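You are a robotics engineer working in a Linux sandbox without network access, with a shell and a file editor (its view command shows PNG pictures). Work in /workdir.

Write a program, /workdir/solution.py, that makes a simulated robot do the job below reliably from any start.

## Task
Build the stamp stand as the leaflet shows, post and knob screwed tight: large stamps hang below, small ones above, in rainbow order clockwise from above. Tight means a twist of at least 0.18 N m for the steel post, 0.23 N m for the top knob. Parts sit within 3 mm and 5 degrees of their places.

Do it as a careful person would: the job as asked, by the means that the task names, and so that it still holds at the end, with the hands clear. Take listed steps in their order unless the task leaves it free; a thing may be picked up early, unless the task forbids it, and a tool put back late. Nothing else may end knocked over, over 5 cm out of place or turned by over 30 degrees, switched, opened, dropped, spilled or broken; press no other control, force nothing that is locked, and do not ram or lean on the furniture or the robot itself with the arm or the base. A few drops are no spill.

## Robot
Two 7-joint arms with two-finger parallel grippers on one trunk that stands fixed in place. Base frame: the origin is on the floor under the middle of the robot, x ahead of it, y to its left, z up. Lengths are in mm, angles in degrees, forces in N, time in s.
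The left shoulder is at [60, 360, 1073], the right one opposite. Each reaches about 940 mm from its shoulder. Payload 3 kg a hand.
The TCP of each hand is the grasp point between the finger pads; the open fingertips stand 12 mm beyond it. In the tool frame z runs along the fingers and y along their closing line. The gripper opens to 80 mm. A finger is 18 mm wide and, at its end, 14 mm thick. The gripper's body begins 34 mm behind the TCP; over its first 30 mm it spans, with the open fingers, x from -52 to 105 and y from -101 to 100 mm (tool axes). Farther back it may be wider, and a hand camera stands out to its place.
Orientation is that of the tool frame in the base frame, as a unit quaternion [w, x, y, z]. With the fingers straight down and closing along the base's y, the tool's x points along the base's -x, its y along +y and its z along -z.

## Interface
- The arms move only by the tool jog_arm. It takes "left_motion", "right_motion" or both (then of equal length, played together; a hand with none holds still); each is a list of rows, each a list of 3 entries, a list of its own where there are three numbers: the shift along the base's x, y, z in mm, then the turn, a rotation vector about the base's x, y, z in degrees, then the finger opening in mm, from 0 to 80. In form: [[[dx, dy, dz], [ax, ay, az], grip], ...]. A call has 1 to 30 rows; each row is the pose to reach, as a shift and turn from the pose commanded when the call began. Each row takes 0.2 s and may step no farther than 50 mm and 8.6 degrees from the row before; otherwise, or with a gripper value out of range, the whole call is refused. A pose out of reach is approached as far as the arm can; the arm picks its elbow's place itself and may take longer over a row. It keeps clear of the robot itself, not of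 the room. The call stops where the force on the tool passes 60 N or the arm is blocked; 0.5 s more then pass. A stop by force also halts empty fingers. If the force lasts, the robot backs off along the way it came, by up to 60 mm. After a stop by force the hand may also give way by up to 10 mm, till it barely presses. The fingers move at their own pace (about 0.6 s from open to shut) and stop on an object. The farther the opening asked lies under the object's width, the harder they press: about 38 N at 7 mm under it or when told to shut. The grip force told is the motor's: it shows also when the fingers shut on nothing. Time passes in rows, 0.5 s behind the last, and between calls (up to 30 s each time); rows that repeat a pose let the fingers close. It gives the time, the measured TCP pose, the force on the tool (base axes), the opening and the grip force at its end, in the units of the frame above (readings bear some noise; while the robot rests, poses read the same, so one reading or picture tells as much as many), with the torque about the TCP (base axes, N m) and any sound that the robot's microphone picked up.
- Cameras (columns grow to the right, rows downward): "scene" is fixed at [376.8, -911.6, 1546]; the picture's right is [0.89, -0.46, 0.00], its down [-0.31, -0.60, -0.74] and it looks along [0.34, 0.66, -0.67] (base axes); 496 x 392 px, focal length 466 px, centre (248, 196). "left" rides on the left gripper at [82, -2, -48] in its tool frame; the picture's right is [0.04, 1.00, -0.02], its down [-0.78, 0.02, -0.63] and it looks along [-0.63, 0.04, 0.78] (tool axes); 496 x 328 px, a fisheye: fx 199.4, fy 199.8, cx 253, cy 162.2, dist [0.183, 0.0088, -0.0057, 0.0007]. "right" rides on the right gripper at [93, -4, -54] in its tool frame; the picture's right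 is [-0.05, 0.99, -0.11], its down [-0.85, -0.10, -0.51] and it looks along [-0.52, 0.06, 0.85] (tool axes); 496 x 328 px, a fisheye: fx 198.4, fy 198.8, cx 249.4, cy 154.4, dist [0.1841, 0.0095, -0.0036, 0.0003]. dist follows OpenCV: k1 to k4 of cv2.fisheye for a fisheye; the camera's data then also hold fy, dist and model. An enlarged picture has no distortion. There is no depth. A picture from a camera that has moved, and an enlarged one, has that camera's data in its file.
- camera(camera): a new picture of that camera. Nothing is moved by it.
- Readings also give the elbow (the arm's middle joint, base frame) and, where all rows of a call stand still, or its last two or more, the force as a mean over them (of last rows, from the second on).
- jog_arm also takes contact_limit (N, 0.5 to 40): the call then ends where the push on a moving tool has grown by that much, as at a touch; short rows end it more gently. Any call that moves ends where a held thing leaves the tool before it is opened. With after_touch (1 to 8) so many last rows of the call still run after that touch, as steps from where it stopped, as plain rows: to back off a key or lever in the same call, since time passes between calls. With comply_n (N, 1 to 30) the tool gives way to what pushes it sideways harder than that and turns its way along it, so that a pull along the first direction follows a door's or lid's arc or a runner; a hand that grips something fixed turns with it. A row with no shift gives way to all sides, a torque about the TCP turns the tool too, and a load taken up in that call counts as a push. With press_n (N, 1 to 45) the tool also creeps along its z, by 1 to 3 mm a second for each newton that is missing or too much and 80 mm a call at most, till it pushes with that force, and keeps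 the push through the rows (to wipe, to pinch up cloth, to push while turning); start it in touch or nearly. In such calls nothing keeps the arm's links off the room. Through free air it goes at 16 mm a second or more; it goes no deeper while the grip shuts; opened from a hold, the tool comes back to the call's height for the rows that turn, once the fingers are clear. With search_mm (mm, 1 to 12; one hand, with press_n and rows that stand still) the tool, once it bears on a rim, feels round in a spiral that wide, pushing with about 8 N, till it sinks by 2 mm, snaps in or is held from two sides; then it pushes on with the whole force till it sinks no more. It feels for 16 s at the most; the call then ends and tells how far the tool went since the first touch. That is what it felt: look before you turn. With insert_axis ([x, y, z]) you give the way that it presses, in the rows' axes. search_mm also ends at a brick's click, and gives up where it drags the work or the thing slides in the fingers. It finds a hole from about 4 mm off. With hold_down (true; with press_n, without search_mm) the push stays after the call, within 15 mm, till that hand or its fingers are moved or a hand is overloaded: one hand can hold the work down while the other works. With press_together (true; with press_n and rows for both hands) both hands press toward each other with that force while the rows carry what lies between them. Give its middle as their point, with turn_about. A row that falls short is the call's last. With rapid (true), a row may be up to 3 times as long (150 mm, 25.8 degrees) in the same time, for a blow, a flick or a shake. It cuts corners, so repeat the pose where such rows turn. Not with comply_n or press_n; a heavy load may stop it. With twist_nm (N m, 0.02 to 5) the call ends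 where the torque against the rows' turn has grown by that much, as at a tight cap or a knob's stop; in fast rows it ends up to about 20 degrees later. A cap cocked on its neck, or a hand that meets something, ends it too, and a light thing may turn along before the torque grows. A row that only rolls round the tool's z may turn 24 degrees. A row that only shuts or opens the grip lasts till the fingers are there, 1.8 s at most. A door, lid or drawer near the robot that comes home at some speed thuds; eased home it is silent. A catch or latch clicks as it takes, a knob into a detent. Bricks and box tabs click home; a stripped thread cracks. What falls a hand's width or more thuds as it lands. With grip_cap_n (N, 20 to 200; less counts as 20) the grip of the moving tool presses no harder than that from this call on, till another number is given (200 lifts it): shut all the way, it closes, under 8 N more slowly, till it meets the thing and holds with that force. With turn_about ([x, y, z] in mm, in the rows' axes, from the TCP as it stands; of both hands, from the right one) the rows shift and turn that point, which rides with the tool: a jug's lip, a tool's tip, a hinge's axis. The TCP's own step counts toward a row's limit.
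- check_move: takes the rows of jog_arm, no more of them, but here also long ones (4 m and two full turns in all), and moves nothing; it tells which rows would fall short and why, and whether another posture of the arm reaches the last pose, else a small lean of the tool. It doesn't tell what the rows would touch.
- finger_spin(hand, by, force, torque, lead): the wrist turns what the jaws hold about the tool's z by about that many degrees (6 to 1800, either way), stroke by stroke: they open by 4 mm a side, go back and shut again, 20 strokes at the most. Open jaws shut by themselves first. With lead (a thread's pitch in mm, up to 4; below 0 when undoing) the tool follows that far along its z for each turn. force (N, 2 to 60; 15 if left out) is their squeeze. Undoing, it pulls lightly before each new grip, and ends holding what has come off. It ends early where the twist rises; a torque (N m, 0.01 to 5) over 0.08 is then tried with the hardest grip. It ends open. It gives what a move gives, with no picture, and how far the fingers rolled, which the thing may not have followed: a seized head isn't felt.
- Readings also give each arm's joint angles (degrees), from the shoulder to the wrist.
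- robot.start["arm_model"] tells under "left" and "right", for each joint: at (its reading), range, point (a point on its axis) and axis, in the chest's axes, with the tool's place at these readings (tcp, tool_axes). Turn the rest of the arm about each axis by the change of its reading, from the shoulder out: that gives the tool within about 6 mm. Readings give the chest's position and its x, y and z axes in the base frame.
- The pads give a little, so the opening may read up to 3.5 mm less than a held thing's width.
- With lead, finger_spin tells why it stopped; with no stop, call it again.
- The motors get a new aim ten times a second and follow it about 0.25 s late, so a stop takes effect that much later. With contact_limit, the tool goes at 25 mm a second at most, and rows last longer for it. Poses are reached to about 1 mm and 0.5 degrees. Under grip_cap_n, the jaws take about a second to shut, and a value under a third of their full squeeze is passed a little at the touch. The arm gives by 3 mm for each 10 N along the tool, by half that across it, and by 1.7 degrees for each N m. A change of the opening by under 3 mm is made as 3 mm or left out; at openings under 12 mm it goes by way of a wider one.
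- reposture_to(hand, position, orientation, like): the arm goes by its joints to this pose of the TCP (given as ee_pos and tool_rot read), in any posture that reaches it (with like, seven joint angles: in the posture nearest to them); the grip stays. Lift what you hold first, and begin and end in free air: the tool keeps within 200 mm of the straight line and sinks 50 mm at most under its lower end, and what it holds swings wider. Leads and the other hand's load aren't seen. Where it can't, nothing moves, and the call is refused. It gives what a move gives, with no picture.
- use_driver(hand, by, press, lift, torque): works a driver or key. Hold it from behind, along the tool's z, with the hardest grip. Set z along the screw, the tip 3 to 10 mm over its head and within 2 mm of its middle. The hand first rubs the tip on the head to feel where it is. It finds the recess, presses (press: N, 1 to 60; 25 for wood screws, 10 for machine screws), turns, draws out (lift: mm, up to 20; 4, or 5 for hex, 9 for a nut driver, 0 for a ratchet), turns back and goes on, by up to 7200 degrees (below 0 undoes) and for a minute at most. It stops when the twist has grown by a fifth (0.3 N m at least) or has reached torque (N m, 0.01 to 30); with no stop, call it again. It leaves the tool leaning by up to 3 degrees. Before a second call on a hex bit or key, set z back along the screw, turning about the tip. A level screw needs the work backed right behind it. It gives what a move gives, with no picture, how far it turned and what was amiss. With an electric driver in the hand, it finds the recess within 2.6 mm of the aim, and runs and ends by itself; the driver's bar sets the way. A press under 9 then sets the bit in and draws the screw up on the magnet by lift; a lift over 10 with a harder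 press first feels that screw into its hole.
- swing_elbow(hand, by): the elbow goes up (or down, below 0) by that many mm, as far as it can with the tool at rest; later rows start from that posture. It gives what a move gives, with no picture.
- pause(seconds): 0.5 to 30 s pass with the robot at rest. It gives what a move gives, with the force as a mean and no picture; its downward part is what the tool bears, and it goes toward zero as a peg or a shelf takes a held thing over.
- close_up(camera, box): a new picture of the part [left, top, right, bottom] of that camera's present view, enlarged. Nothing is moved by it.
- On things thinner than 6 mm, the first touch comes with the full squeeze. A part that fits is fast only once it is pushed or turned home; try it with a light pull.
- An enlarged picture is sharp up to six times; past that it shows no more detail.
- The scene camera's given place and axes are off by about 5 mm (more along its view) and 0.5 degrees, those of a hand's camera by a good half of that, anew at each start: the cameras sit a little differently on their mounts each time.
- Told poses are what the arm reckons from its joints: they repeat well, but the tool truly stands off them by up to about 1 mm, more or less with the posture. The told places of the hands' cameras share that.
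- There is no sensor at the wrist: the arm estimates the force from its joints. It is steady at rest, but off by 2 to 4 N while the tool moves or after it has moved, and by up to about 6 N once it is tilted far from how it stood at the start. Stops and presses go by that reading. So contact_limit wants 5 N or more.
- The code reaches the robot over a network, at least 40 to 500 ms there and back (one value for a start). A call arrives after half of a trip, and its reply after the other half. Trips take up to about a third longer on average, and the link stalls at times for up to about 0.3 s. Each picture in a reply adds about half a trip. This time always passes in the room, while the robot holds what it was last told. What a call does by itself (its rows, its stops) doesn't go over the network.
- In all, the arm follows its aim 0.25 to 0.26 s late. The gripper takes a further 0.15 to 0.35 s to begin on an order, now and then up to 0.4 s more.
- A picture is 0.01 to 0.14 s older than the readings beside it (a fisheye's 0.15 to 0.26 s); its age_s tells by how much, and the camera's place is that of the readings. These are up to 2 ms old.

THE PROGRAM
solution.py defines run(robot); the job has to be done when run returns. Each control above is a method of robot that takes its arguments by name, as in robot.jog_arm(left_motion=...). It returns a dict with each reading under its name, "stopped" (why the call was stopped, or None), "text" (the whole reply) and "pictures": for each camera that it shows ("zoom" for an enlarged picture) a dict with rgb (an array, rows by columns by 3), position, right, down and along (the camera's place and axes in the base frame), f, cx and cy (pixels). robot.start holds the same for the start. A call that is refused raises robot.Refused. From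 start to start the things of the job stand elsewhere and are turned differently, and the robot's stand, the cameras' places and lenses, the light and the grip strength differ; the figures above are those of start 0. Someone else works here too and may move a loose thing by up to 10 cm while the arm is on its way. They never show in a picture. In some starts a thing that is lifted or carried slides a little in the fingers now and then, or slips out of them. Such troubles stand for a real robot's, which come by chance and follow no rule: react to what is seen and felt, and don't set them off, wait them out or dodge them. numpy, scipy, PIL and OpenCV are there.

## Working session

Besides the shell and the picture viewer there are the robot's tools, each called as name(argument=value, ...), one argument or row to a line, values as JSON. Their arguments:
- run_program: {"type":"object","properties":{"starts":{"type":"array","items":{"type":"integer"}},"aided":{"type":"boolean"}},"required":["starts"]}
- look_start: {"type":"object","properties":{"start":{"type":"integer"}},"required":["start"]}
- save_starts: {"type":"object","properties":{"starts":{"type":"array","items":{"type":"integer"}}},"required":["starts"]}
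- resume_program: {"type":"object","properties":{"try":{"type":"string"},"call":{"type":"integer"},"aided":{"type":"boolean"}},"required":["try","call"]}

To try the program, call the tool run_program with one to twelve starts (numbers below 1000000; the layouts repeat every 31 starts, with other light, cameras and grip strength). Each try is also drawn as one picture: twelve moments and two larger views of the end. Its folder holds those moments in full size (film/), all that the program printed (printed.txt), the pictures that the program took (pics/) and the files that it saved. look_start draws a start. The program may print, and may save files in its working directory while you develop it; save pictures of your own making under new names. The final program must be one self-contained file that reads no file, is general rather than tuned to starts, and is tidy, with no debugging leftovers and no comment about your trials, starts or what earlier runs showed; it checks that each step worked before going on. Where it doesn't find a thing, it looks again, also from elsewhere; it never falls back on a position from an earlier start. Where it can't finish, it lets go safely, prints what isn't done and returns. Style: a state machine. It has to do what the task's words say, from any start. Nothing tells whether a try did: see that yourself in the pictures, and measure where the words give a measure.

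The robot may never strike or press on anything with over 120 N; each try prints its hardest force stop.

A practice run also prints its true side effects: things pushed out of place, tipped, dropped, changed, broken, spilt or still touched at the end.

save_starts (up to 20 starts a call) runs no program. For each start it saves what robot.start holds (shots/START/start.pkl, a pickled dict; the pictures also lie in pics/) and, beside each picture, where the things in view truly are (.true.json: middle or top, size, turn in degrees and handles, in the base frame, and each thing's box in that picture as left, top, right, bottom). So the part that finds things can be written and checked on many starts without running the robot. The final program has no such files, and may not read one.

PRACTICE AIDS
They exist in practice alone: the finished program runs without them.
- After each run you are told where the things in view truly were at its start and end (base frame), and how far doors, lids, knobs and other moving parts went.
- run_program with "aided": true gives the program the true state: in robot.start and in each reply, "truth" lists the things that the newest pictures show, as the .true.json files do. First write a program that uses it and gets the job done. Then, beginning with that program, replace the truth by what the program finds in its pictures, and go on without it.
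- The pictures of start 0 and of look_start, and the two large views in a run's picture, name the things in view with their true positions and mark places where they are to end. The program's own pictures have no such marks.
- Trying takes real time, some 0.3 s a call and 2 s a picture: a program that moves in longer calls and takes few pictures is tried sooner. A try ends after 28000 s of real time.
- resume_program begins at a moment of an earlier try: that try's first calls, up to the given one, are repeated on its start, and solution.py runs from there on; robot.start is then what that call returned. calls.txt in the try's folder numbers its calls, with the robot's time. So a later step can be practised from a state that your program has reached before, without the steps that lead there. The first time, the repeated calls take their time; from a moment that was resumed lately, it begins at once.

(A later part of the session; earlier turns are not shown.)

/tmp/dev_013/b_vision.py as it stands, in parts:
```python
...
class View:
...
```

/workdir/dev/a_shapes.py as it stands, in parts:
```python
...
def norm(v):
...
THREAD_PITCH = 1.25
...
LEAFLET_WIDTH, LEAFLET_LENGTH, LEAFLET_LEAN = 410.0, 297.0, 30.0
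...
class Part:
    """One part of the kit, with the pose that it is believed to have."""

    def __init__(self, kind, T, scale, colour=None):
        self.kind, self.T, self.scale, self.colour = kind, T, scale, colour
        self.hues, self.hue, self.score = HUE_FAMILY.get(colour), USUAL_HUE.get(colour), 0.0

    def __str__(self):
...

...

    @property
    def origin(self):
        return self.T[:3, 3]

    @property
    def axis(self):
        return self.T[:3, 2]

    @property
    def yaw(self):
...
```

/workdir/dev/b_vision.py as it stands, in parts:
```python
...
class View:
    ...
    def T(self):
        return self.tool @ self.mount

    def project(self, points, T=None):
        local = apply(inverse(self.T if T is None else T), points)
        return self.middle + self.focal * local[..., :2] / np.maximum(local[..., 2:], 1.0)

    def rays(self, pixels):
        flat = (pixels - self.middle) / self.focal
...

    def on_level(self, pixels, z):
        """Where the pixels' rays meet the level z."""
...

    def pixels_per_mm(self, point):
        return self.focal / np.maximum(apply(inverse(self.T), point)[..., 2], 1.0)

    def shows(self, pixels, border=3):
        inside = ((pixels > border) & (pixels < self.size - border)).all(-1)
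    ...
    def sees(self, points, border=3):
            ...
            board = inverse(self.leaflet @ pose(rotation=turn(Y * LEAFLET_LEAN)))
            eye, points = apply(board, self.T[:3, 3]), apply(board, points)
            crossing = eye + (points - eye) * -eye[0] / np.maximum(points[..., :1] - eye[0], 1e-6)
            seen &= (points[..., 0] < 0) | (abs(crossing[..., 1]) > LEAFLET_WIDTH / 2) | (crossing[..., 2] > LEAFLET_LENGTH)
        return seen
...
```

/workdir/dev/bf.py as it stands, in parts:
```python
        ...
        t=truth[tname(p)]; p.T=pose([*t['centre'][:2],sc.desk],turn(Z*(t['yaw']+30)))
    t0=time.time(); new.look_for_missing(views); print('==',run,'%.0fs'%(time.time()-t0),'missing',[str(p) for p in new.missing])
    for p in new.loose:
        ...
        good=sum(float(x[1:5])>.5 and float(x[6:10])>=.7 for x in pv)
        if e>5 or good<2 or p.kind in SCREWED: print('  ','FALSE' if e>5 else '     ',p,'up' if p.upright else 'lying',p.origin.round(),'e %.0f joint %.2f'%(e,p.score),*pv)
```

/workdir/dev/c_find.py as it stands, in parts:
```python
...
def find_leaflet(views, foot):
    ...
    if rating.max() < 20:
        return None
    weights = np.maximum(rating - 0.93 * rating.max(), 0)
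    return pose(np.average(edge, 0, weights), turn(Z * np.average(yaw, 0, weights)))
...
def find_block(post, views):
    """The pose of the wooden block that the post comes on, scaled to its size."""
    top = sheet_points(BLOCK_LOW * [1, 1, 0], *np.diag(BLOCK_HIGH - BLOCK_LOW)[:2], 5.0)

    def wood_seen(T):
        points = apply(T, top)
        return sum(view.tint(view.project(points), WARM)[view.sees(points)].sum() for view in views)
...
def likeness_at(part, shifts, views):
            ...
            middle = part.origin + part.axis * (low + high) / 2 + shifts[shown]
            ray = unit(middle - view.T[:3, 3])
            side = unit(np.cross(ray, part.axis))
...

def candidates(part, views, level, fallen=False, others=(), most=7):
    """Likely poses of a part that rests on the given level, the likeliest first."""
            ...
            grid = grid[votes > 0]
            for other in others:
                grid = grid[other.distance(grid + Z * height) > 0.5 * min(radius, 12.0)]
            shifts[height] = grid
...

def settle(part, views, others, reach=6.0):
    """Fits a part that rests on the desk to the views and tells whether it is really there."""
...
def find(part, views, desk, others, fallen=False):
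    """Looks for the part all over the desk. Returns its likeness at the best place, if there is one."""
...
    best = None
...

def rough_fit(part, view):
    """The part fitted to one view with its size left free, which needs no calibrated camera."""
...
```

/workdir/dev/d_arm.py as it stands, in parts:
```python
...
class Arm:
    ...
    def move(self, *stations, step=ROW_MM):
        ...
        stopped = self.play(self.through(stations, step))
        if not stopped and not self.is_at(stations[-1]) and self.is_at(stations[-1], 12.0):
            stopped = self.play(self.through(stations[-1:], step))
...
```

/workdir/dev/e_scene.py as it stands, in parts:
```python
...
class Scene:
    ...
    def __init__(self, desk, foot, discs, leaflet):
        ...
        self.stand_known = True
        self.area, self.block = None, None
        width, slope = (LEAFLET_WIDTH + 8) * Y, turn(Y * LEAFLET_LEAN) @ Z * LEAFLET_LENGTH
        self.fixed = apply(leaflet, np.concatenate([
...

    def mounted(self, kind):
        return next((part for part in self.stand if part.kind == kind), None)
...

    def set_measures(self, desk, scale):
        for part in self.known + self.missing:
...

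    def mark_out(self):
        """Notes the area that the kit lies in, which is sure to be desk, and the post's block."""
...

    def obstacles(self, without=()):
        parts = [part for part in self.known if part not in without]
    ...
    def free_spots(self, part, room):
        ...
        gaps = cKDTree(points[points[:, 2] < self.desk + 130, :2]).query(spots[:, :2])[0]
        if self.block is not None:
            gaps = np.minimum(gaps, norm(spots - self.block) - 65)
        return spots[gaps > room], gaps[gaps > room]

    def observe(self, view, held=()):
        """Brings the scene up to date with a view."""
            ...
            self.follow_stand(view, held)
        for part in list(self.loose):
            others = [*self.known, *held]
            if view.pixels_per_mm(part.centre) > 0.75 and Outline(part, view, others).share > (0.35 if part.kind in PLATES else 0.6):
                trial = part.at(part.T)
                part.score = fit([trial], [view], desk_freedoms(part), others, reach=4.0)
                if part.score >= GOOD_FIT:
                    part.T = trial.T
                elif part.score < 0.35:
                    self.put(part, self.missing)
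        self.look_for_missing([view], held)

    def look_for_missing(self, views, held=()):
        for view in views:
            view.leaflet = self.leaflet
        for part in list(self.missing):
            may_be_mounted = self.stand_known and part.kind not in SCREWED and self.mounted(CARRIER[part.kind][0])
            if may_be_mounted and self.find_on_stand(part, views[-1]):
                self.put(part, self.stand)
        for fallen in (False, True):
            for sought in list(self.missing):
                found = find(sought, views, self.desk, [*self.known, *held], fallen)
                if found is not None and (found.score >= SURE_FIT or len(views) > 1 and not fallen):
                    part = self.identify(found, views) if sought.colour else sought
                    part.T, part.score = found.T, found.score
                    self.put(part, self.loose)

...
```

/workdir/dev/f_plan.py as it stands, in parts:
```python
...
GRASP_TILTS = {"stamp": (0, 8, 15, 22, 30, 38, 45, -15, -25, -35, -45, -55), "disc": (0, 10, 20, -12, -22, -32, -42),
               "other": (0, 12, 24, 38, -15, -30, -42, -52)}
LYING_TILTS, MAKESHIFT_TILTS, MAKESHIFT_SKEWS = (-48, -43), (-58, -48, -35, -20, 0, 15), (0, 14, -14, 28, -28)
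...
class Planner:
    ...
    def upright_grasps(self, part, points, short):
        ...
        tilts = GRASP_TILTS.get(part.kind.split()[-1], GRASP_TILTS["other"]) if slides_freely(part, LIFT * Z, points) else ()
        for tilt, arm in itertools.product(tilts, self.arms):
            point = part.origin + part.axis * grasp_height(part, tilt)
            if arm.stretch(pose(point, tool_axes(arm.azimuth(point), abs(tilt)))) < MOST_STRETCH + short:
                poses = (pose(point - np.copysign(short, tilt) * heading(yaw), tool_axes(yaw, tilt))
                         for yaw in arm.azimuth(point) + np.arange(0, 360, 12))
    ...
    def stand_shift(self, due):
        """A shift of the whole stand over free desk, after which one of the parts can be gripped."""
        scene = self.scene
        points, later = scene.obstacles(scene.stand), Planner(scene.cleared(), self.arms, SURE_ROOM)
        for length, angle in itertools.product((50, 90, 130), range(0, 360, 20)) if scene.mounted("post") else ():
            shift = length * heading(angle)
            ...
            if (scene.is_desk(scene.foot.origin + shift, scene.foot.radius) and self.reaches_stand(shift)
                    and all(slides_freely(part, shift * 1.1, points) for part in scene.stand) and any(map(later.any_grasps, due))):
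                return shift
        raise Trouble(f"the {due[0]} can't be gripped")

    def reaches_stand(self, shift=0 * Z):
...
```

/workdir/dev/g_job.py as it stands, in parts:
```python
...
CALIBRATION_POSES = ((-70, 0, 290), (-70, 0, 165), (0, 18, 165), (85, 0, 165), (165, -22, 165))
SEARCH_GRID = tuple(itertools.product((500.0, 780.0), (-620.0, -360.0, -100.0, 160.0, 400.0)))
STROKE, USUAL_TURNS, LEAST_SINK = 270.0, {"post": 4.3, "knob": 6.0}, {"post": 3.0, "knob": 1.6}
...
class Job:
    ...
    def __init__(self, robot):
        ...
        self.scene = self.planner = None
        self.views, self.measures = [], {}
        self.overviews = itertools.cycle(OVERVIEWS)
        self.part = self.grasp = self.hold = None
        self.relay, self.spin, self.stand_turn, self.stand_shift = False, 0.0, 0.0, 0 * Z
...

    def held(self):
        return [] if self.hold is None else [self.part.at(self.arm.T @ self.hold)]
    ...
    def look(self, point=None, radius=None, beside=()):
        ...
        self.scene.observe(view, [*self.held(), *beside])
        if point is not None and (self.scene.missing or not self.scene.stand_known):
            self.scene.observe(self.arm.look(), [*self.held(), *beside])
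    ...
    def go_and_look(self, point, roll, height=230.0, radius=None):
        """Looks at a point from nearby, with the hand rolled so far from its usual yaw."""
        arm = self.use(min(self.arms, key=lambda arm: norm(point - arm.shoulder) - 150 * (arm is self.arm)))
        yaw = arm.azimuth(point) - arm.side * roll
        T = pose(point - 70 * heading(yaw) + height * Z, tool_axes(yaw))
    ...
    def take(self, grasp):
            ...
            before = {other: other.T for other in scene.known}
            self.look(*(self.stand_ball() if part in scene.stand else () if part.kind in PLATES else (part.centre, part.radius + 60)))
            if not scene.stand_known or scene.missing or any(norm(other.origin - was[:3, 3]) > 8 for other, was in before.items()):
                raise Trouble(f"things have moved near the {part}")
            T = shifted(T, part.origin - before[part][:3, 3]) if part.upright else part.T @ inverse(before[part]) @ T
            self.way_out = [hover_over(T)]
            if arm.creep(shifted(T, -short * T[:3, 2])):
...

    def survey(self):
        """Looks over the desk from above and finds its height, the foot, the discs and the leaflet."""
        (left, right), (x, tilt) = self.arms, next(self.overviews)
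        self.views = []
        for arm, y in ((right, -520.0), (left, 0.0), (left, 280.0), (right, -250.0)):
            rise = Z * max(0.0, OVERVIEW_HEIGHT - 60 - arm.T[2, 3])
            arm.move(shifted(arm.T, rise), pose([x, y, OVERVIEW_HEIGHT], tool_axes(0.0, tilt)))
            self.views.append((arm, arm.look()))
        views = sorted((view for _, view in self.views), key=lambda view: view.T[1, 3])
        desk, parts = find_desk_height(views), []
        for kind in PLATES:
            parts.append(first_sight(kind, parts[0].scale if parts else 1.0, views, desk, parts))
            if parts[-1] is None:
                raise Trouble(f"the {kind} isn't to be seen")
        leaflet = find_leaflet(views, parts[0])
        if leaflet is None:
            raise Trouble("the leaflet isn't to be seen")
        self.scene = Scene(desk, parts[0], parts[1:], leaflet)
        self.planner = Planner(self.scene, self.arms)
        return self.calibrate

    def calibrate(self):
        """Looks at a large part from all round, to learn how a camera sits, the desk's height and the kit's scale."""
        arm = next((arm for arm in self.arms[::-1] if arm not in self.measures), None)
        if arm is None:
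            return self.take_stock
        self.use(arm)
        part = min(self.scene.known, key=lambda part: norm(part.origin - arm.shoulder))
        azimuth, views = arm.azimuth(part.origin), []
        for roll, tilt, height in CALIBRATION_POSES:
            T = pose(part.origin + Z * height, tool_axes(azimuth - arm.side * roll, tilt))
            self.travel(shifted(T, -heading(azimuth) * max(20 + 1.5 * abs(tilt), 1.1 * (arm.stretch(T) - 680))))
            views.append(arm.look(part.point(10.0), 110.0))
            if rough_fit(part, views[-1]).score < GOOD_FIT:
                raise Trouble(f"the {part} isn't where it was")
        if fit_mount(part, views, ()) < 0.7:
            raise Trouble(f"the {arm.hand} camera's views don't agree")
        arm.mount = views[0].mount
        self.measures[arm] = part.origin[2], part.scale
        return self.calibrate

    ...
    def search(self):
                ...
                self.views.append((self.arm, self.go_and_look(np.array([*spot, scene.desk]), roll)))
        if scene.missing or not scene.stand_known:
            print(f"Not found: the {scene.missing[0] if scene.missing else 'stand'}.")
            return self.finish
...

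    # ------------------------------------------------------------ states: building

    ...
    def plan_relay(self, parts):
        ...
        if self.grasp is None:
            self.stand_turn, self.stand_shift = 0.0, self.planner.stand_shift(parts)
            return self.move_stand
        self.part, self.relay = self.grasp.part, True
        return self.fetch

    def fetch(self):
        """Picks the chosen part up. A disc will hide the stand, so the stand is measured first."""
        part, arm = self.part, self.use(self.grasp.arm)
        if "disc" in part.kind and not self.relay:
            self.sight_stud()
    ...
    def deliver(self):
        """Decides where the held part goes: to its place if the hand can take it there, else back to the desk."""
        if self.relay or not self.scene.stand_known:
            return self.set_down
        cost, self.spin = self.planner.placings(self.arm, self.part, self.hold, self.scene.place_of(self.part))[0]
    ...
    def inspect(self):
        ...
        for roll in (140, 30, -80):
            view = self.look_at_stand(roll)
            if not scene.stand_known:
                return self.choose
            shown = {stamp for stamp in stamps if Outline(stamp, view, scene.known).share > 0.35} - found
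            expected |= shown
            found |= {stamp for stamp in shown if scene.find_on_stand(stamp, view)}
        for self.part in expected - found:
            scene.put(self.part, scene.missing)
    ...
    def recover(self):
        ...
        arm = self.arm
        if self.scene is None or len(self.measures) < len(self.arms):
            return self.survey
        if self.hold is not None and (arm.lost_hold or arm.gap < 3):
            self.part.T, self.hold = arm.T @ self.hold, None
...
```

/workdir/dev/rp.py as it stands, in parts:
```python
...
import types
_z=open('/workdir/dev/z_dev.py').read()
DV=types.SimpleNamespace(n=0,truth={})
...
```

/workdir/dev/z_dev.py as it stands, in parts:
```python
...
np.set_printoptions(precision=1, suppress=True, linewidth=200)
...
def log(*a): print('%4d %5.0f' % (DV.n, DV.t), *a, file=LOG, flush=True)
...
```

```bash
cd /workdir/dev && W=150 ./lg 022_start5 184 300 a | grep ' \. ' | awk 'NR<5 || NR>36' | cut -c1-110; W=200 ./lg 015_start8 316 346 | cut -c1-190
```

```text
 185 278 . l 5 (cl 10) [657.7,-61.4,946.8] F [0.7,0.6,0.1] Mz 0.07 gap 39.4 0.0 q [ 15 43 28 78 -21 64 86] 
 186 280 . l 1 [657.5,-61,946.8] F [2.3,-0.4,0.5] Mz 0.02 gap 25.6 47.2 q [ 15 43 28 78 -21 64 86] 
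 187 281 . l 3 [657.6,-61.1,946.8] F [-2.6,4.2,14.9] Mz -0.07 gap 25.6 47.4 q [ 15 43 28 78 -21 64 86] 
 189 286 . l 22 [657.5,-61,946.8] F [-2.4,4,10.8] Mz 0.13 gap 25.6 46.9 q [ 17 43 25 78 -19 64 110] 
 255 332 . l 3 [657.6,-60.9,946.8] F [-4.3,2.8,13.7] Mz 0.24 gap 25.6 47.5 q [ 45 41 -13 78 9 62 113] 
 257 334 . l 3 [657.5,-60.9,946.8] F [-3.2,1.5,13.6] Mz 0.17 gap 25.6 46.5 q [ 45 41 -14 78 10 62 116] 
 259 335 . l 3 [657.5,-60.9,946.8] F [-4.3,2.5,12] Mz 0.11 gap 25.6 46.9 q [ 46 41 -14 78 10 62 119] 
 261 336 . l 3 [657.4,-60.8,946.6] F [-4.1,2.8,12] Mz 0.12 gap 25.6 46.7 q [ 46 41 -14 78 10 62 119] 
 263 338 . l 3 [657.4,-60.9,946.6] F [-6.8,4.3,21.5] Mz 0.12 gap 25.6 46.8 q [ 46 41 -14 78 10 62 119] 
 265 343 . l 22 [657.7,-60.9,946.5] F [-7.6,4.3,22.1] Mz 0.15 gap 25.6 46.9 q [41 40 -8 78 6 62 87] 
 267 350 . l 30 [657.7,-60.9,946.5] F [-4.5,4.9,22.6] Mz 0.26 gap 25.6 47.0 q [40 40 -7 78 5 62 82] 
 269 356 . l 30 [657.8,-61,946.3] F [-9.1,5.9,22.6] Mz 0.42 gap 25.6 46.9 q [40 40 -6 78 4 62 77] 
 271 363 . l 30 [658.3,-60.9,946.2] F [-7.4,5.4,20.8] Mz 0.66 gap 25.6 47.0 q [39 40 -5 78 4 62 72] 
 273 370 . l 30 [658.3,-61,945.9] F [-6.9,7.1,22.5] Mz 0.76 gap 25.6 47.5 q [38 40 -4 78 3 61 67] 
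 275 377 . l 30 [658.3,-61,945.2] F [-3.9,4.4,19.8] Mz 0.67 gap 25.6 47.2 q [38 40 -3 79 2 61 62] 
 277 383 . l 30 [658.4,-61,944.7] F [-4,4.6,19.3] Mz 0.65 gap 25.6 47.2 q [37 40 -2 79 1 61 56] 
 279 390 . l 30 [658.5,-61,944.4] F [-2.2,1.9,19.2] Mz 0.7 gap 25.6 46.9 q [36 40 -1 79 1 60 51] 
 281 397 . l 30 [658.6,-61.1,944.1] F [-4.6,2.6,19.5] Mz 0.85 gap 25.6 47.6 q [36 40 0 79 0 61 46] 
 283 404 . l 30 [658.4,-61.1,943.7] F [-4.2,5.8,17.1] Mz 0.66 gap 25.6 47.0 q [35 40 0 79 -1 61 41] 
 285 410 . l 30 [658.6,-61.1,943.3] F [-2.6,3.1,16.5] Mz 0.91 gap 25.6 47.3 q [34 40 2 79 -2 61 36] 
 287 417 . l 30 [659,-61.3,942.8] F [-3.1,4.9,16.5] Mz 0.7 gap 25.6 46.6 q [33 40 3 79 -2 61 31] 
 289 424 . l 30 [659,-61.4,942.7] F [0.2,1.4,16.2] Mz 0.96 gap 25.6 47.0 q [32 40 4 79 -3 61 26] 
 291 431 . l 30 [658.8,-61.4,942.7] F [-3.9,1.5,14.1] Mz 0.85 gap 25.6 46.9 q [32 40 5 79 -4 60 20] 
 293 438 . l 30 [658.7,-61.5,942.7] F [-3,3.5,17.9] Mz 0.95 gap 25.6 46.0 q [31 40 6 79 -4 61 15] 
 295 444 . l 30 [658.7,-61.7,942.7] F [-2.9,1.3,15.4] Mz 0.64 gap 25.6 47.2 q [30 40 7 79 -5 60 10] 
 297 451 . l 30 [658.7,-61.8,942.7] F [-1.9,2.4,17.8] Mz 0.69 gap 25.6 46.6 q [30 40 7 79 -6 60 5] 
 299 458 . l 30 [658.6,-62.1,942.6] F [-2.2,2,15.1] Mz 0.62 gap 25.6 47.0 q [29 40 8 79 -6 61 0] 
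 322 508 TROUBLE Trouble(things have moved near the large red stamp)
 322 508 RECOVER large red stamp right
 325 511 stand foot True 0.99 el 0.43 moved [0. 0. 0.] 0.0 err [ 0.1 -0.2 -0.2] tilt 0 yaw 175.0
 325 511 CHOOSE large red stamp right
 325 511 plan turn 0 (large red stamp,right,22,0,(1.1)) cpu 0.1
 325 511 FETCH large red stamp right
 332 518 TROUBLE Trouble(things have moved near the large red stamp)
 332 518 RECOVER large red stamp right
 335 521 stand foot True 0.98 el 0.42 moved [0. 0. 0.] 0.0 err [ 0.1 -0.2 -0.2] tilt 0 yaw 175.0
 335 521 CHOOSE large red stamp right
 335 521 plan turn 0 (large red stamp,right,22,0,(1.1)) cpu 0.1
 335 521 FETCH large red stamp right
 342 527 TROUBLE Trouble(things have moved near the large red stamp)
 342 527 RECOVER large red stamp right
 345 530 stand foot True 0.95 el 0.43 moved [0. 0. 0.] 0.0 err [ 0.1 -0.2 -0.2] tilt 0 yaw 175.0
 345 530 CHOOSE large red stamp right
 345 530 plan turn 0 (large red stamp,right,22,0,(1.1)) cpu 0.1
 345 530 FETCH large red stamp right
```

```bash
cd /workdir/dev && cat > /tmp/q.py <<'EOF'
exec(open('/workdir/dev/rp.py').read())
ims=[]
for n in (319,322,325,332):
    n=near('015_start8',n)
    job,v=rv('015_start8',n); sc=job.scene; b={p:p.T for p in sc.known}
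    sc.observe(v)
    print(n,sc.stand_known,sc.missing,[(str(p),p.origin-T[:3,3],round(p.score,2),round(Outline(p,v,sc.known).share,2),round(unit(v.T[:3,3]-p.centre)[2],2),round(float(v.pixels_per_mm(p.centre)),2),terr(p)) for p,T in b.items() if norm(p.origin-T[:3,3])>3])
    ims.append(draw(v,sc.known,k=1)[:496,:496])
show([cv2.resize(i,(496,496)) for i in ims],4)
EOF
python3 /tmp/q.py
```

```text
319 True [] []
322 True [] [('small disc', array([-3.36,  0.79,  0.  ]), 0.78, np.float64(0.41), np.float64(0.2), 0.99, 'err [-7.05  2.2   1.31] tilt 0 yaw 154.0 dyaw -2.3'), ('small yellow stamp', array([-8.53, -1.6 ,  0.  ]), 0.81, np.float64(0.74), np.float64(0.21), 1.27, 'err [-11.35  -1.71   0.86] tilt 0 yaw 50.0')]
325 True [] [('small yellow stamp', array([5.97, 1.32, 0.  ]), 0.96, np.float64(1.0), np.float64(0.3), 0.82, 'err [-5.39 -0.39  0.86] tilt 0 yaw 50.0'), ('small green stamp', array([-2.45, -1.78,  0.  ]), 0.83, np.float64(0.93), np.float64(0.67), 2.1, 'err [-1.48  1.4   0.86] tilt 0 yaw 3.0')]
332 True [] [('small yellow stamp', array([-9.33, -2.15,  0.  ]), 0.84, np.float64(0.78), np.float64(0.22), 1.29, 'err [-13.64  -1.85   0.86] tilt 0 yaw 50.0')]
```

View /tmp/m.png

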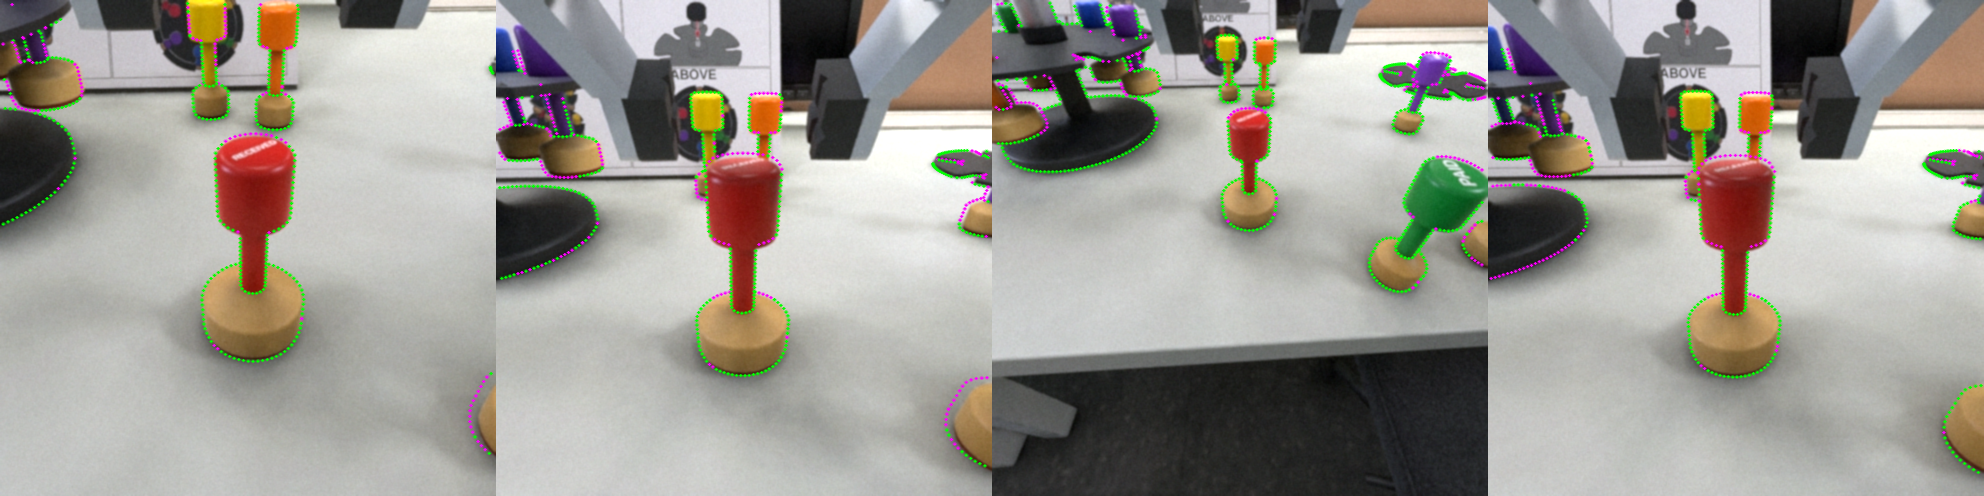

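```bash
cd /workdir/dev && cat > /tmp/e.py <<'EOF'
exec(open('/workdir/dev/ed.py').read())
# ---- parts
sub('a_shapes.py','''    """One part of the kit, with the pose that it is believed to have."""
''','''    """One part of the kit, with the pose that it is believed to have.

    `score` tells how well its last fit went. `only_seen_from` is where the camera was, as long as
    the part has been seen from one side only.
    """
''')
sub('a_shapes.py','''        self.hues, self.hue, self.score = HUE_FAMILY.get(colour), USUAL_HUE.get(colour), 0.0
''','''        self.hues, self.hue = HUE_FAMILY.get(colour), USUAL_HUE.get(colour)
        self.score, self.only_seen_from = 0.0, None
''')
# ---- vision
sub('b_vision.py','''        return self.tool @ self.mount

''','''        return self.tool @ self.mount

    @property
    def eye(self):
        return self.T[:3, 3]

''')
import re
for f in ('b_vision.py','c_find.py','e_scene.py'):
    s=open(f).read(); s=s.replace('view.T[:3, 3]','view.eye'); open(f,'w').write(s)
between('b_vision.py','    def on_level(','    def pixels_per_mm','')
sub('b_vision.py','apply(board, self.T[:3, 3])','apply(board, self.eye)')
sub('b_vision.py','(abs(crossing[..., 1]) > LEAFLET_WIDTH / 2) | (crossing[..., 2] > LEAFLET_LENGTH)','(abs(crossing[..., 1]) > LEAFLET_WIDTH / 2 + 3) | (crossing[..., 2] > LEAFLET_LENGTH + 3)')
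sub('b_vision.py','''    def shows(self''','''    def pins_down(self, point):
        """Whether the view is near or steep enough to tell how far away a thing on the desk is."""
        sight = self.eye - point
        return norm(sight) < max(200.0, 700.0 * unit(sight)[2])

    def shows(self''')
# ---- finding
sub('c_find.py','''            for other in others:
                grid = grid[''','''            for other in rivals(part, others):
                grid = grid[''')
sub('c_find.py','''def candidates(''','''def rivals(part, others):
    """The other parts that could be mistaken for this one."""
    return [other for other in others if other.colour or not part.colour]


def candidates(''')
between('c_find.py','def settle(','def rough_fit','''def fit_loose(part, views, others, reach):
    """Fits a part that rests on the desk. A disc that doesn't fit lying flat may lean on something."""
    fit([part], views, desk_freedoms(part), others, reach)
    if "disc" in part.kind and part.score < 0.85 and all(view.pins_down(part.centre) for view in views):
        leaning = part.at(part.T)
        for span in (14.0, 8.0, 4.0):
            turn_to_slots(leaning, views)
            fit([leaning], views, [way(axis) for way in (slide, pivot) for axis in (X, Y, Z)], others, span)
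        if leaning.score > max(part.score + 0.1, 0.75) and angle_between(leaning.axis, part.axis) > 2.5:
            part.T, part.score = leaning.T, leaning.score
    return part.score


def settle(part, views, others):
    """Fits a part that has been guessed at to the views and tells whether it is really there."""
    if fit_loose(part, views, others, 6.0) < GOOD_FIT:
        return False
    spine = np.array([part.origin + part.axis * (low + high) / 2 for _, _, low, high in part.cylinders()])
    if any(other.distance(spine).min() < 2 for other in rivals(part, others)):
        return False
    if part.kind not in OTHER_SIZE:
        return True
    twin = part.at(part.T)
    twin.kind = OTHER_SIZE[part.kind]
    return fit_loose(twin, views, others, 2.0) < part.score + 0.02


def witnesses(part, views, others):
    """The views that bear the part out, each by itself."""
    return [view for view in views if Outline(part, view, others).share > 0.3
            and fit([part.at(part.T)], [view], desk_freedoms(part), others) >= SURE_FIT]


def find(part, views, desk, others, fallen=False):
    """Looks for the part all over the desk. Returns its likeness at the best place, if there is one."""
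    levels = [desk - BLOCK_LOW[2] * part.scale] * (part.kind == "post" and not fallen) + [desk]
    best, to_beat = None, 0.0
    for guess in (guess for level in levels for guess in candidates(part, views, level, fallen, others)):
        seen_in = witnesses(guess, views, others) if settle(guess, views, others) else []
        rating = guess.score + 0.3 * (len(seen_in) >= min(2, len(views)))
        if seen_in and rating > to_beat:
            best, to_beat = guess, rating
            best.only_seen_from = seen_in[0].eye if len(seen_in) == 1 else None
        if to_beat > 1.15 and part.kind != "post":
            break
    return best


''')
# ---- scene
between('e_scene.py','''        self.area, self.block = None, None
''','''
    @property
    def foot''','''        self.area = None
        width, slope = (LEAFLET_WIDTH + 8) * Y, turn(Y * LEAFLET_LEAN) @ Z * (LEAFLET_LENGTH + 4)
        self.fixed = apply(leaflet, np.concatenate([
            sheet_points(-width / 2 - 4 * X, width, slope, 12.0),
            sheet_points(-width / 2 + 5 * Z, width, X * slope[0], 25.0),
            sheet_points(MONITOR_BEHIND * X - 420 * Y, 760 * Y, 430 * Z, 22.0) / norm(leaflet[:3, 0])]))
''')
sub('e_scene.py','''    def mounted(self''','''    @property
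    def doubtful(self):
        return [part for part in self.loose if part.only_seen_from is not None]

    @property
    def complete(self):
        return self.stand_known and not self.missing and not self.doubtful

    def mounted(self''')
between('e_scene.py','    def set_measures(','    def mark_out','')
between('e_scene.py','    def mark_out(','    def obstacles(self','''    def mark_out(self, views):
        """Notes the area that the kit lies in, which is sure to be desk, and the post's block with its peg."""
        points = np.concatenate([part.origin + RING * part.radius for part in self.known])
        self.area = cv2.convexHull(np.float32(points[:, :2]))
        for post in (part for part in self.loose if part.kind == "post" and part.lowest > self.desk + 5):
            block = np.concatenate([BLOCK_TOP, BLOCK_TOP + Z * BLOCK_LOW[2] / 2, np.outer([8, 16, 24], Z)])
            self.fixed = np.concatenate([self.fixed, apply(find_block(post, views), block)])

''')
sub('c_find.py','''    top = sheet_points(BLOCK_LOW * [1, 1, 0], *np.diag(BLOCK_HIGH - BLOCK_LOW)[:2], 5.0)

''','')
sub('c_find.py','apply(T, top)','apply(T, BLOCK_TOP)')
sub('a_shapes.py','BLOCK_LOW, BLOCK_HIGH = np.array([-28.0, -30.0, -12.0]), np.array([78.0, 30.0, 0.0])','BLOCK_HEIGHT, BLOCK_TOP = 12.0, sheet_points(-28 * X - 30 * Y, 106 * X, 60 * Y, 9.0)')
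sub('c_find.py','desk - BLOCK_LOW[2] * part.scale','desk + BLOCK_HEIGHT * part.scale')
sub('e_scene.py','BLOCK_TOP + Z * BLOCK_LOW[2] / 2','BLOCK_TOP - Z * BLOCK_HEIGHT / 2')
sub('e_scene.py','''        if self.block is not None:
            gaps = np.minimum(gaps, norm(spots - self.block) - 65)
''','')
between('e_scene.py','''        for part in list(self.loose):
            others = [*self.known, *held]''','''    def look_for_missing''','''        for part in list(self.loose):
            self.follow_loose(part, view, [*self.known, *held])
        self.look_for_missing([view], held)

    def follow_loose(self, part, view, others):
        """Measures a loose part, if the view shows enough of it."""
        share, doubtful = Outline(part, view, others).share, part in self.doubtful
        if share < 0.3 or view.pixels_per_mm(part.centre) < (0.5 if doubtful else 0.75):
            return
        trial = part.at(part.T)
        score = fit_loose(trial, [view], others, 4.0)
        if doubtful and score >= SURE_FIT and angle_between(view.eye - part.centre, part.only_seen_from - part.centre) > 12:
            part.only_seen_from = None
        if share > (0.35 if part.kind in PLATES else 0.6):
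            if score >= GOOD_FIT and view.pins_down(part.centre):
                part.T = trial.T
            elif score < 0.35:
                self.put(part, self.missing)

''')
sub('e_scene.py','''                if found is not None and (found.score >= SURE_FIT or len(views) > 1 and not fallen):
''','''                if found is not None:
''')
sub('e_scene.py','''                    part.T, part.score = found.T, found.score
''','''                    part.T, part.only_seen_from = found.T, found.only_seen_from
''')
# ---- planning
sub('f_plan.py','"other": (0, 12, 24, 38, -15','"other": (0, 12, 24, 38, 46, 54, -15')
sub('f_plan.py','''        for tilt, arm in itertools.product(tilts, self.arms):
            point = part.origin + part.axis''','''        lean = turn(swing(Z, part.axis))
        for tilt, arm in itertools.product(tilts, self.arms):
            point = part.origin + part.axis''')
sub('f_plan.py','* heading(yaw), tool_axes(yaw, tilt))','* heading(yaw), lean @ tool_axes(yaw, tilt))')
sub('f_plan.py','Planner(scene.cleared(), self.arms, SURE_ROOM)\n','Planner(copy.copy(scene), self.arms, SURE_ROOM)\n')
sub('f_plan.py','and any(map(later.any_grasps, due))','and later.clearing_move(due)')
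sub('f_plan.py','''        """A shift of the whole stand over free desk, after which one of the parts can be gripped."""''','''        """A shift of the whole stand over free desk, after which one of the parts can be got at; None if there is none."""''')
sub('f_plan.py','''        raise Trouble(f"the {due[0]} can't be gripped")
''','''        return None
''')
# ---- arm
sub('d_arm.py','''    @property
    def twisted''','''    @property
    def pressed(self):
        """Whether the hand is pushed by more than a part's weight and the reading's own error."""
        return norm(np.array(self.readings[f"{self.hand}_ft_force"])) > 12

    @property
    def twisted''')
sub('d_arm.py','if not stopped and not self.is_at(stations[-1]) and self.is_at(stations[-1], 12.0):','if not (stopped or self.pressed or self.is_at(stations[-1])) and self.is_at(stations[-1], 12.0):')
# ---- job
sub('g_job.py','''        if point is not None and (self.scene.missing or not self.scene.stand_known):''','''        if point is not None and not self.scene.complete:''')
sub('g_job.py','''        arm = self.use(min(self.arms, key=lambda arm: norm(point - arm.shoulder) - 150 * (arm is self.arm)))
''','''        nearest = min(self.arms, key=lambda arm: norm(point - arm.shoulder) - 150 * (arm is self.arm))
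        arm = self.use(nearest) if self.hold is None else self.arm
''')
sub('g_job.py','''            self.look(*(self.stand_ball() if part in scene.stand else () if part.kind in PLATES else (part.centre, part.radius + 60)))
            if not scene.stand_known or scene.missing or any(''','''            wide = short or part.kind in PLATES
            self.look(*(self.stand_ball() if part in scene.stand else () if wide else (part.centre, part.radius + 60)))
            if not scene.complete or any(''')
sub('g_job.py','''            T = shifted(T, part.origin - before[part][:3, 3]) if part.upright else part.T @ inverse(before[part]) @ T
''','''            T = turned(shifted(T, part.origin - before[part][:3, 3]), swing(before[part][:3, 2], part.axis), part.origin)
''')
between('g_job.py','    def survey(self):','''    # ------------------------------------------------------------ states: building''','''    def survey(self):
        """Looks over the desk from above and finds its height, the foot, the discs and the leaflet."""
        (left, right), (x, tilt) = self.arms, OVERVIEWS[self.false_starts % len(OVERVIEWS)]
        views = []
        for arm, y in ((right, -520.0), (left, 0.0), (left, 280.0), (right, -250.0)):
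            rise = Z * max(0.0, OVERVIEW_HEIGHT - 60 - arm.T[2, 3])
            arm.move(shifted(arm.T, rise), pose([x, y, OVERVIEW_HEIGHT], tool_axes(0.0, tilt)))
            views.append(arm.look())
        self.views = sorted(views, key=lambda view: view.eye[1])
        desk, scale = np.mean(list(self.measures.values()), 0) if self.calibrated else (find_desk_height(self.views), 1.0)
        parts = []
        for kind in PLATES:
            parts.append(first_sight(kind, parts[0].scale if parts else scale, views, desk, parts))
            if parts[-1] is None:
                raise Trouble(f"the {kind} isn't to be seen")
        leaflet = find_leaflet(views, parts[0])
        if leaflet is None:
            raise Trouble("the leaflet isn't to be seen")
        for part in parts * self.calibrated:
            part.scale = scale
        self.scene = Scene(desk, parts[0], parts[1:], refine_leaflet(leaflet, views) if self.calibrated else leaflet)
        self.planner = Planner(self.scene, self.arms)
        return self.take_stock if self.calibrated else self.calibrate

    def calibrate(self):
        """Looks at a large part from all round, to learn how a camera sits, the desk's height and the kit's scale."""
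        arm = self.use(next(arm for arm in self.arms[::-1] if arm not in self.measures))
        part = min(self.scene.known, key=lambda part: norm(part.origin - arm.shoulder))
        azimuth, views = arm.azimuth(part.origin), []
        for roll, tilt, height in CALIBRATION_POSES:
            T = pose(part.origin + Z * height, tool_axes(azimuth - arm.side * roll, tilt))
            self.travel(shifted(T, -heading(azimuth) * max(20 + 1.5 * abs(tilt), 1.1 * (arm.stretch(T) - 680))))
            views.append(arm.look(part.point(10.0), 110.0))
            if rough_fit(part, views[-1]).score < GOOD_FIT:
                raise Trouble(f"the {part} isn't where it was")
        if fit_mount(part, views, ()) < 0.7:
            raise Trouble(f"the {arm.hand} camera's views don't agree")
        arm.mount = views[0].mount
        self.measures[arm] = part.origin[2], part.scale
        self.park(arm)
        return self.survey if self.calibrated else self.calibrate

    def take_stock(self):
        """Finds all parts in the views of the calibrated cameras."""
        self.scene.check_plates(self.views)
        self.scene.look_for_missing(self.views)
        return self.search

    def search(self):
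        """Looks from other places until nothing is missing and every part has been seen from two sides."""
        scene = self.scene
        last_seen = ([scene.foot] * (not scene.stand_known) + scene.missing + scene.doubtful + [scene.foot])[0].origin
        outlooks = [(last_seen[:2], roll) for roll in SEARCH_ROLLS] + [(spot, roll) for roll in SEARCH_ROLLS[:2] for spot in SEARCH_GRID]
        for spot, roll in outlooks:
            for part in scene.doubtful:
                self.confirm(part)
            if scene.complete:
                break
            self.look_around(spot, roll)
        else:
            print(f"Not found: the {scene.missing[0] if scene.missing else 'stand'}.")
            return self.finish
        if scene.area is None:
            tell_colours_apart([part for part in scene.loose if part.colour], self.views)
            scene.mark_out(self.views)
        return self.choose

    def look_around(self, spot, roll):
        with contextlib.suppress(NoWay):
            self.views.append(self.go_and_look(np.array([*spot, self.scene.desk]), roll))

    def confirm(self, part):
        """Looks at a part from other sides. If its place shifts with the view, it was something else."""
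        centre = part.centre
        for roll in SEARCH_ROLLS:
            if part in self.scene.doubtful:
                self.look_around(centre[:2], roll)
        if part in self.scene.doubtful and norm(part.centre - centre) > 20:
            self.scene.put(part, self.scene.missing)
        part.only_seen_from = None

''')
sub('e_scene.py','''    def observe(self''','''    def check_plates(self, views):
        """Measures the foot and the discs. One that isn't at the same place in two views needs another look."""
        for part in self.known:
            seen_in = witnesses(part, views, self.known)
            fit([part], seen_in, desk_freedoms(part), self.known)
            part.only_seen_from = None if len(seen_in) > 1 else (seen_in or views)[0].eye
        self.stand_known = self.foot.only_seen_from is None

    def observe(self''')
sub('g_job.py','SEARCH_GRID = ','SEARCH_ROLLS = (0, 80, -70, 160)\nSEARCH_GRID = ')
sub('g_job.py','''        self.views, self.measures = [], {}
        self.overviews = itertools.cycle(OVERVIEWS)
''','''        self.views, self.measures, self.false_starts = [], {}, 0
''')
sub('g_job.py','''    def held(self):''','''    @property
    def calibrated(self):
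        return len(self.measures) == len(self.arms)

    def held(self):''')
sub('g_job.py','''        if scene.missing or not scene.stand_known:
            return self.search''','''        if not scene.complete or scene.area is None:
            return self.search''')
sub('g_job.py','''            self.stand_turn, self.stand_shift = 0.0, self.planner.stand_shift(parts)
            return self.move_stand
        self.part, self.relay = self.grasp.part, True
        return self.fetch
''','''            self.stand_turn, self.stand_shift = 0.0, self.planner.stand_shift(parts)
            if self.stand_shift is not None:
                return self.move_stand
            self.misses[parts[0]] += 1
            self.look_around(parts[0].centre[:2], SEARCH_ROLLS[self.misses[parts[0]] % len(SEARCH_ROLLS)])
            raise Trouble(f"the {parts[0]} can't be gripped")
        self.part, self.relay = self.grasp.part, True
        return self.fetch
''')
sub('g_job.py','''        if self.relay or not self.scene.stand_known:
''','''        if not self.scene.stand_known:
            self.look_around(self.scene.foot.origin[:2], 0)
        if self.relay or not self.scene.stand_known:
''')
sub('g_job.py','''        if self.scene is None or len(self.measures) < len(self.arms):
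            return self.survey
''','''        if not self.calibrated or self.scene.area is None:
            self.false_starts += 1
            return self.survey
        if arm.pressed and not self.way_out:
            self.way_out, self.scene.stand_known = [shifted(arm.T, LIFT * Z)], False
''')
sub('g_job.py','''            view = self.look_at_stand(roll)
            if not scene.stand_known:
                return self.choose
''','''            try:
                view = self.look_at_stand(roll)
            except NoWay:
                continue
            if not scene.stand_known:
                return self.choose
''')
sub('z_dev.py',"'%.2f' % p.score, p.origin, p.axis","'%.2f' % DV.fit, p.only_seen_from is not None, p.origin, p.axis")
sub('z_dev.py',"patch(Job, 'stroke', _stroke)","patch(Job, 'stroke', _stroke)\npatch(Job, 'confirm', lambda r, job, p: log('  confirmed', p, p in job.scene.loose, terr(p)))")
sub('z_dev.py',"DV = types.SimpleNamespace(n=0,","DV = types.SimpleNamespace(fit=0, n=0,")
EOF
python3 /tmp/e.py; grep -n "on_level\|\.block\|set_measures\|overviews" [a-g]_*.py; ./mk; export OMP_NUM_THREADS=1 OPENBLAS_NUM_THREADS=1; sed -i 's/if e>5 or good<2 or p.kind in SCREWED:/if e>5 or p.only_seen_from is not None or p.kind=="knob":/; s/t0=time.time(); new.look_for_missing(views);/t0=time.time(); new.check_plates(views); new.look_for_missing(views); print(new.stand_known,[str(p) for p in new.doubtful],end=" ");/' bf.py; python3 bf.py 0,1,2,3,4,5,6,7 > /tmp/a.txt & python3 bf.py 8,9,10,11,12,13,14,15 > /tmp/b.txt; wait; cat /tmp/a.txt /tmp/b.txt
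```

```text
f_plan.py:64:        self.banned, self.blocked = [], None
f_plan.py:205:        self.blocked = None
f_plan.py:213:                self.blocked = wanted
f_plan.py:261:            if not (self.blocked and self.hinders(there, self.blocked)) and self.is_handy(there):
True [] == 015_start0 3s missing []
         knob up [ 544. -136.  753.] e -1 joint 0.00 (1.00 1.00) (1.00 0.95) (1.00 1.00)
True [] == 015_start1 5s missing []
   FALSE large orange stamp up [ 776. -418.  740.] e 6 joint 0.00 (1.00 1.00) (1.00 1.00) (0.97 1.00)
         knob up [ 665. -319.  740.] e -1 joint 0.00 (1.00 0.89) (1.00 0.95) (0.61 0.91)
True [] == 013_start2 4s missing []
         knob up [636. 245. 756.] e -1 joint 0.00 (1.00 0.96) (1.00 0.90) (0.32 1.00)
True [] == 013_start3 4s missing []
         knob up [539.   6. 753.] e -1 joint 0.00 (1.00 1.00) (1.00 0.92) (1.00 0.93)
True ['large purple stamp'] == 015_start4 5s missing []
         large purple stamp up [ 389. -630.  749.] e 1 joint 0.00 (1.00 0.80)
         knob up [672.  60. 749.] e -1 joint 0.00 (1.00 0.95) (1.00 0.95) (1.00 0.95)
True [] == 015_start5 5s missing []
         knob up [771.  42. 760.] e -1 joint 0.00 (1.00 0.95) (1.00 0.72) (1.00 0.94) (1.00 0.94)
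True [] == 015_start6 8s missing []
         knob up [853. 291. 749.] e -1 joint 0.00 (0.78 1.00) (1.00 1.00) (0.94 0.94)
True [] == 015_start7 5s missing []
         knob up [670.  48. 759.] e -1 joint 0.00 (1.00 0.88) (1.00 0.84) (1.00 0.90)
True [] == 015_start8 7s missing []
         knob up [771.  23. 749.] e -1 joint 0.00 (0.70 0.93) (1.00 0.95) (1.00 0.89) (1.00 0.89)
True [] == 015_start9 6s missing []
         knob up [822. 167. 742.] e -1 joint 0.00 (1.00 1.00) (1.00 1.00) (0.56 0.92)
True [] == 013_start10 6s missing []
         knob up [701. 185. 745.] e -1 joint 0.00 (1.00 0.90) (1.00 0.89) (1.00 1.00)
True [] == 015_start11 4s missing []
         knob up [808.  69. 759.] e -1 joint 0.00 (1.00 1.00) (1.00 0.78) (1.00 0.95) (1.00 1.00)
True [] == 015_start12 4s missing []
         knob up [691. 140. 752.] e -1 joint 0.00 (1.00 1.00) (1.00 0.95) (0.50 0.92)
True [] == 015_start13 7s missing ['large red stamp']
         knob up [ 572. -315.  743.] e -1 joint 0.00 (1.00 0.53) (1.00 1.00) (1.00 0.60)
True [] == 013_start14 4s missing []
         knob up [528. -53. 750.] e -1 joint 0.00 (1.00 1.00) (1.00 0.96) (1.00 0.92)
True [] == 015_start15 5s missing []
         knob up [742. 268. 751.] e -1 joint 0.00 (1.00 1.00) (1.00 1.00)
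```

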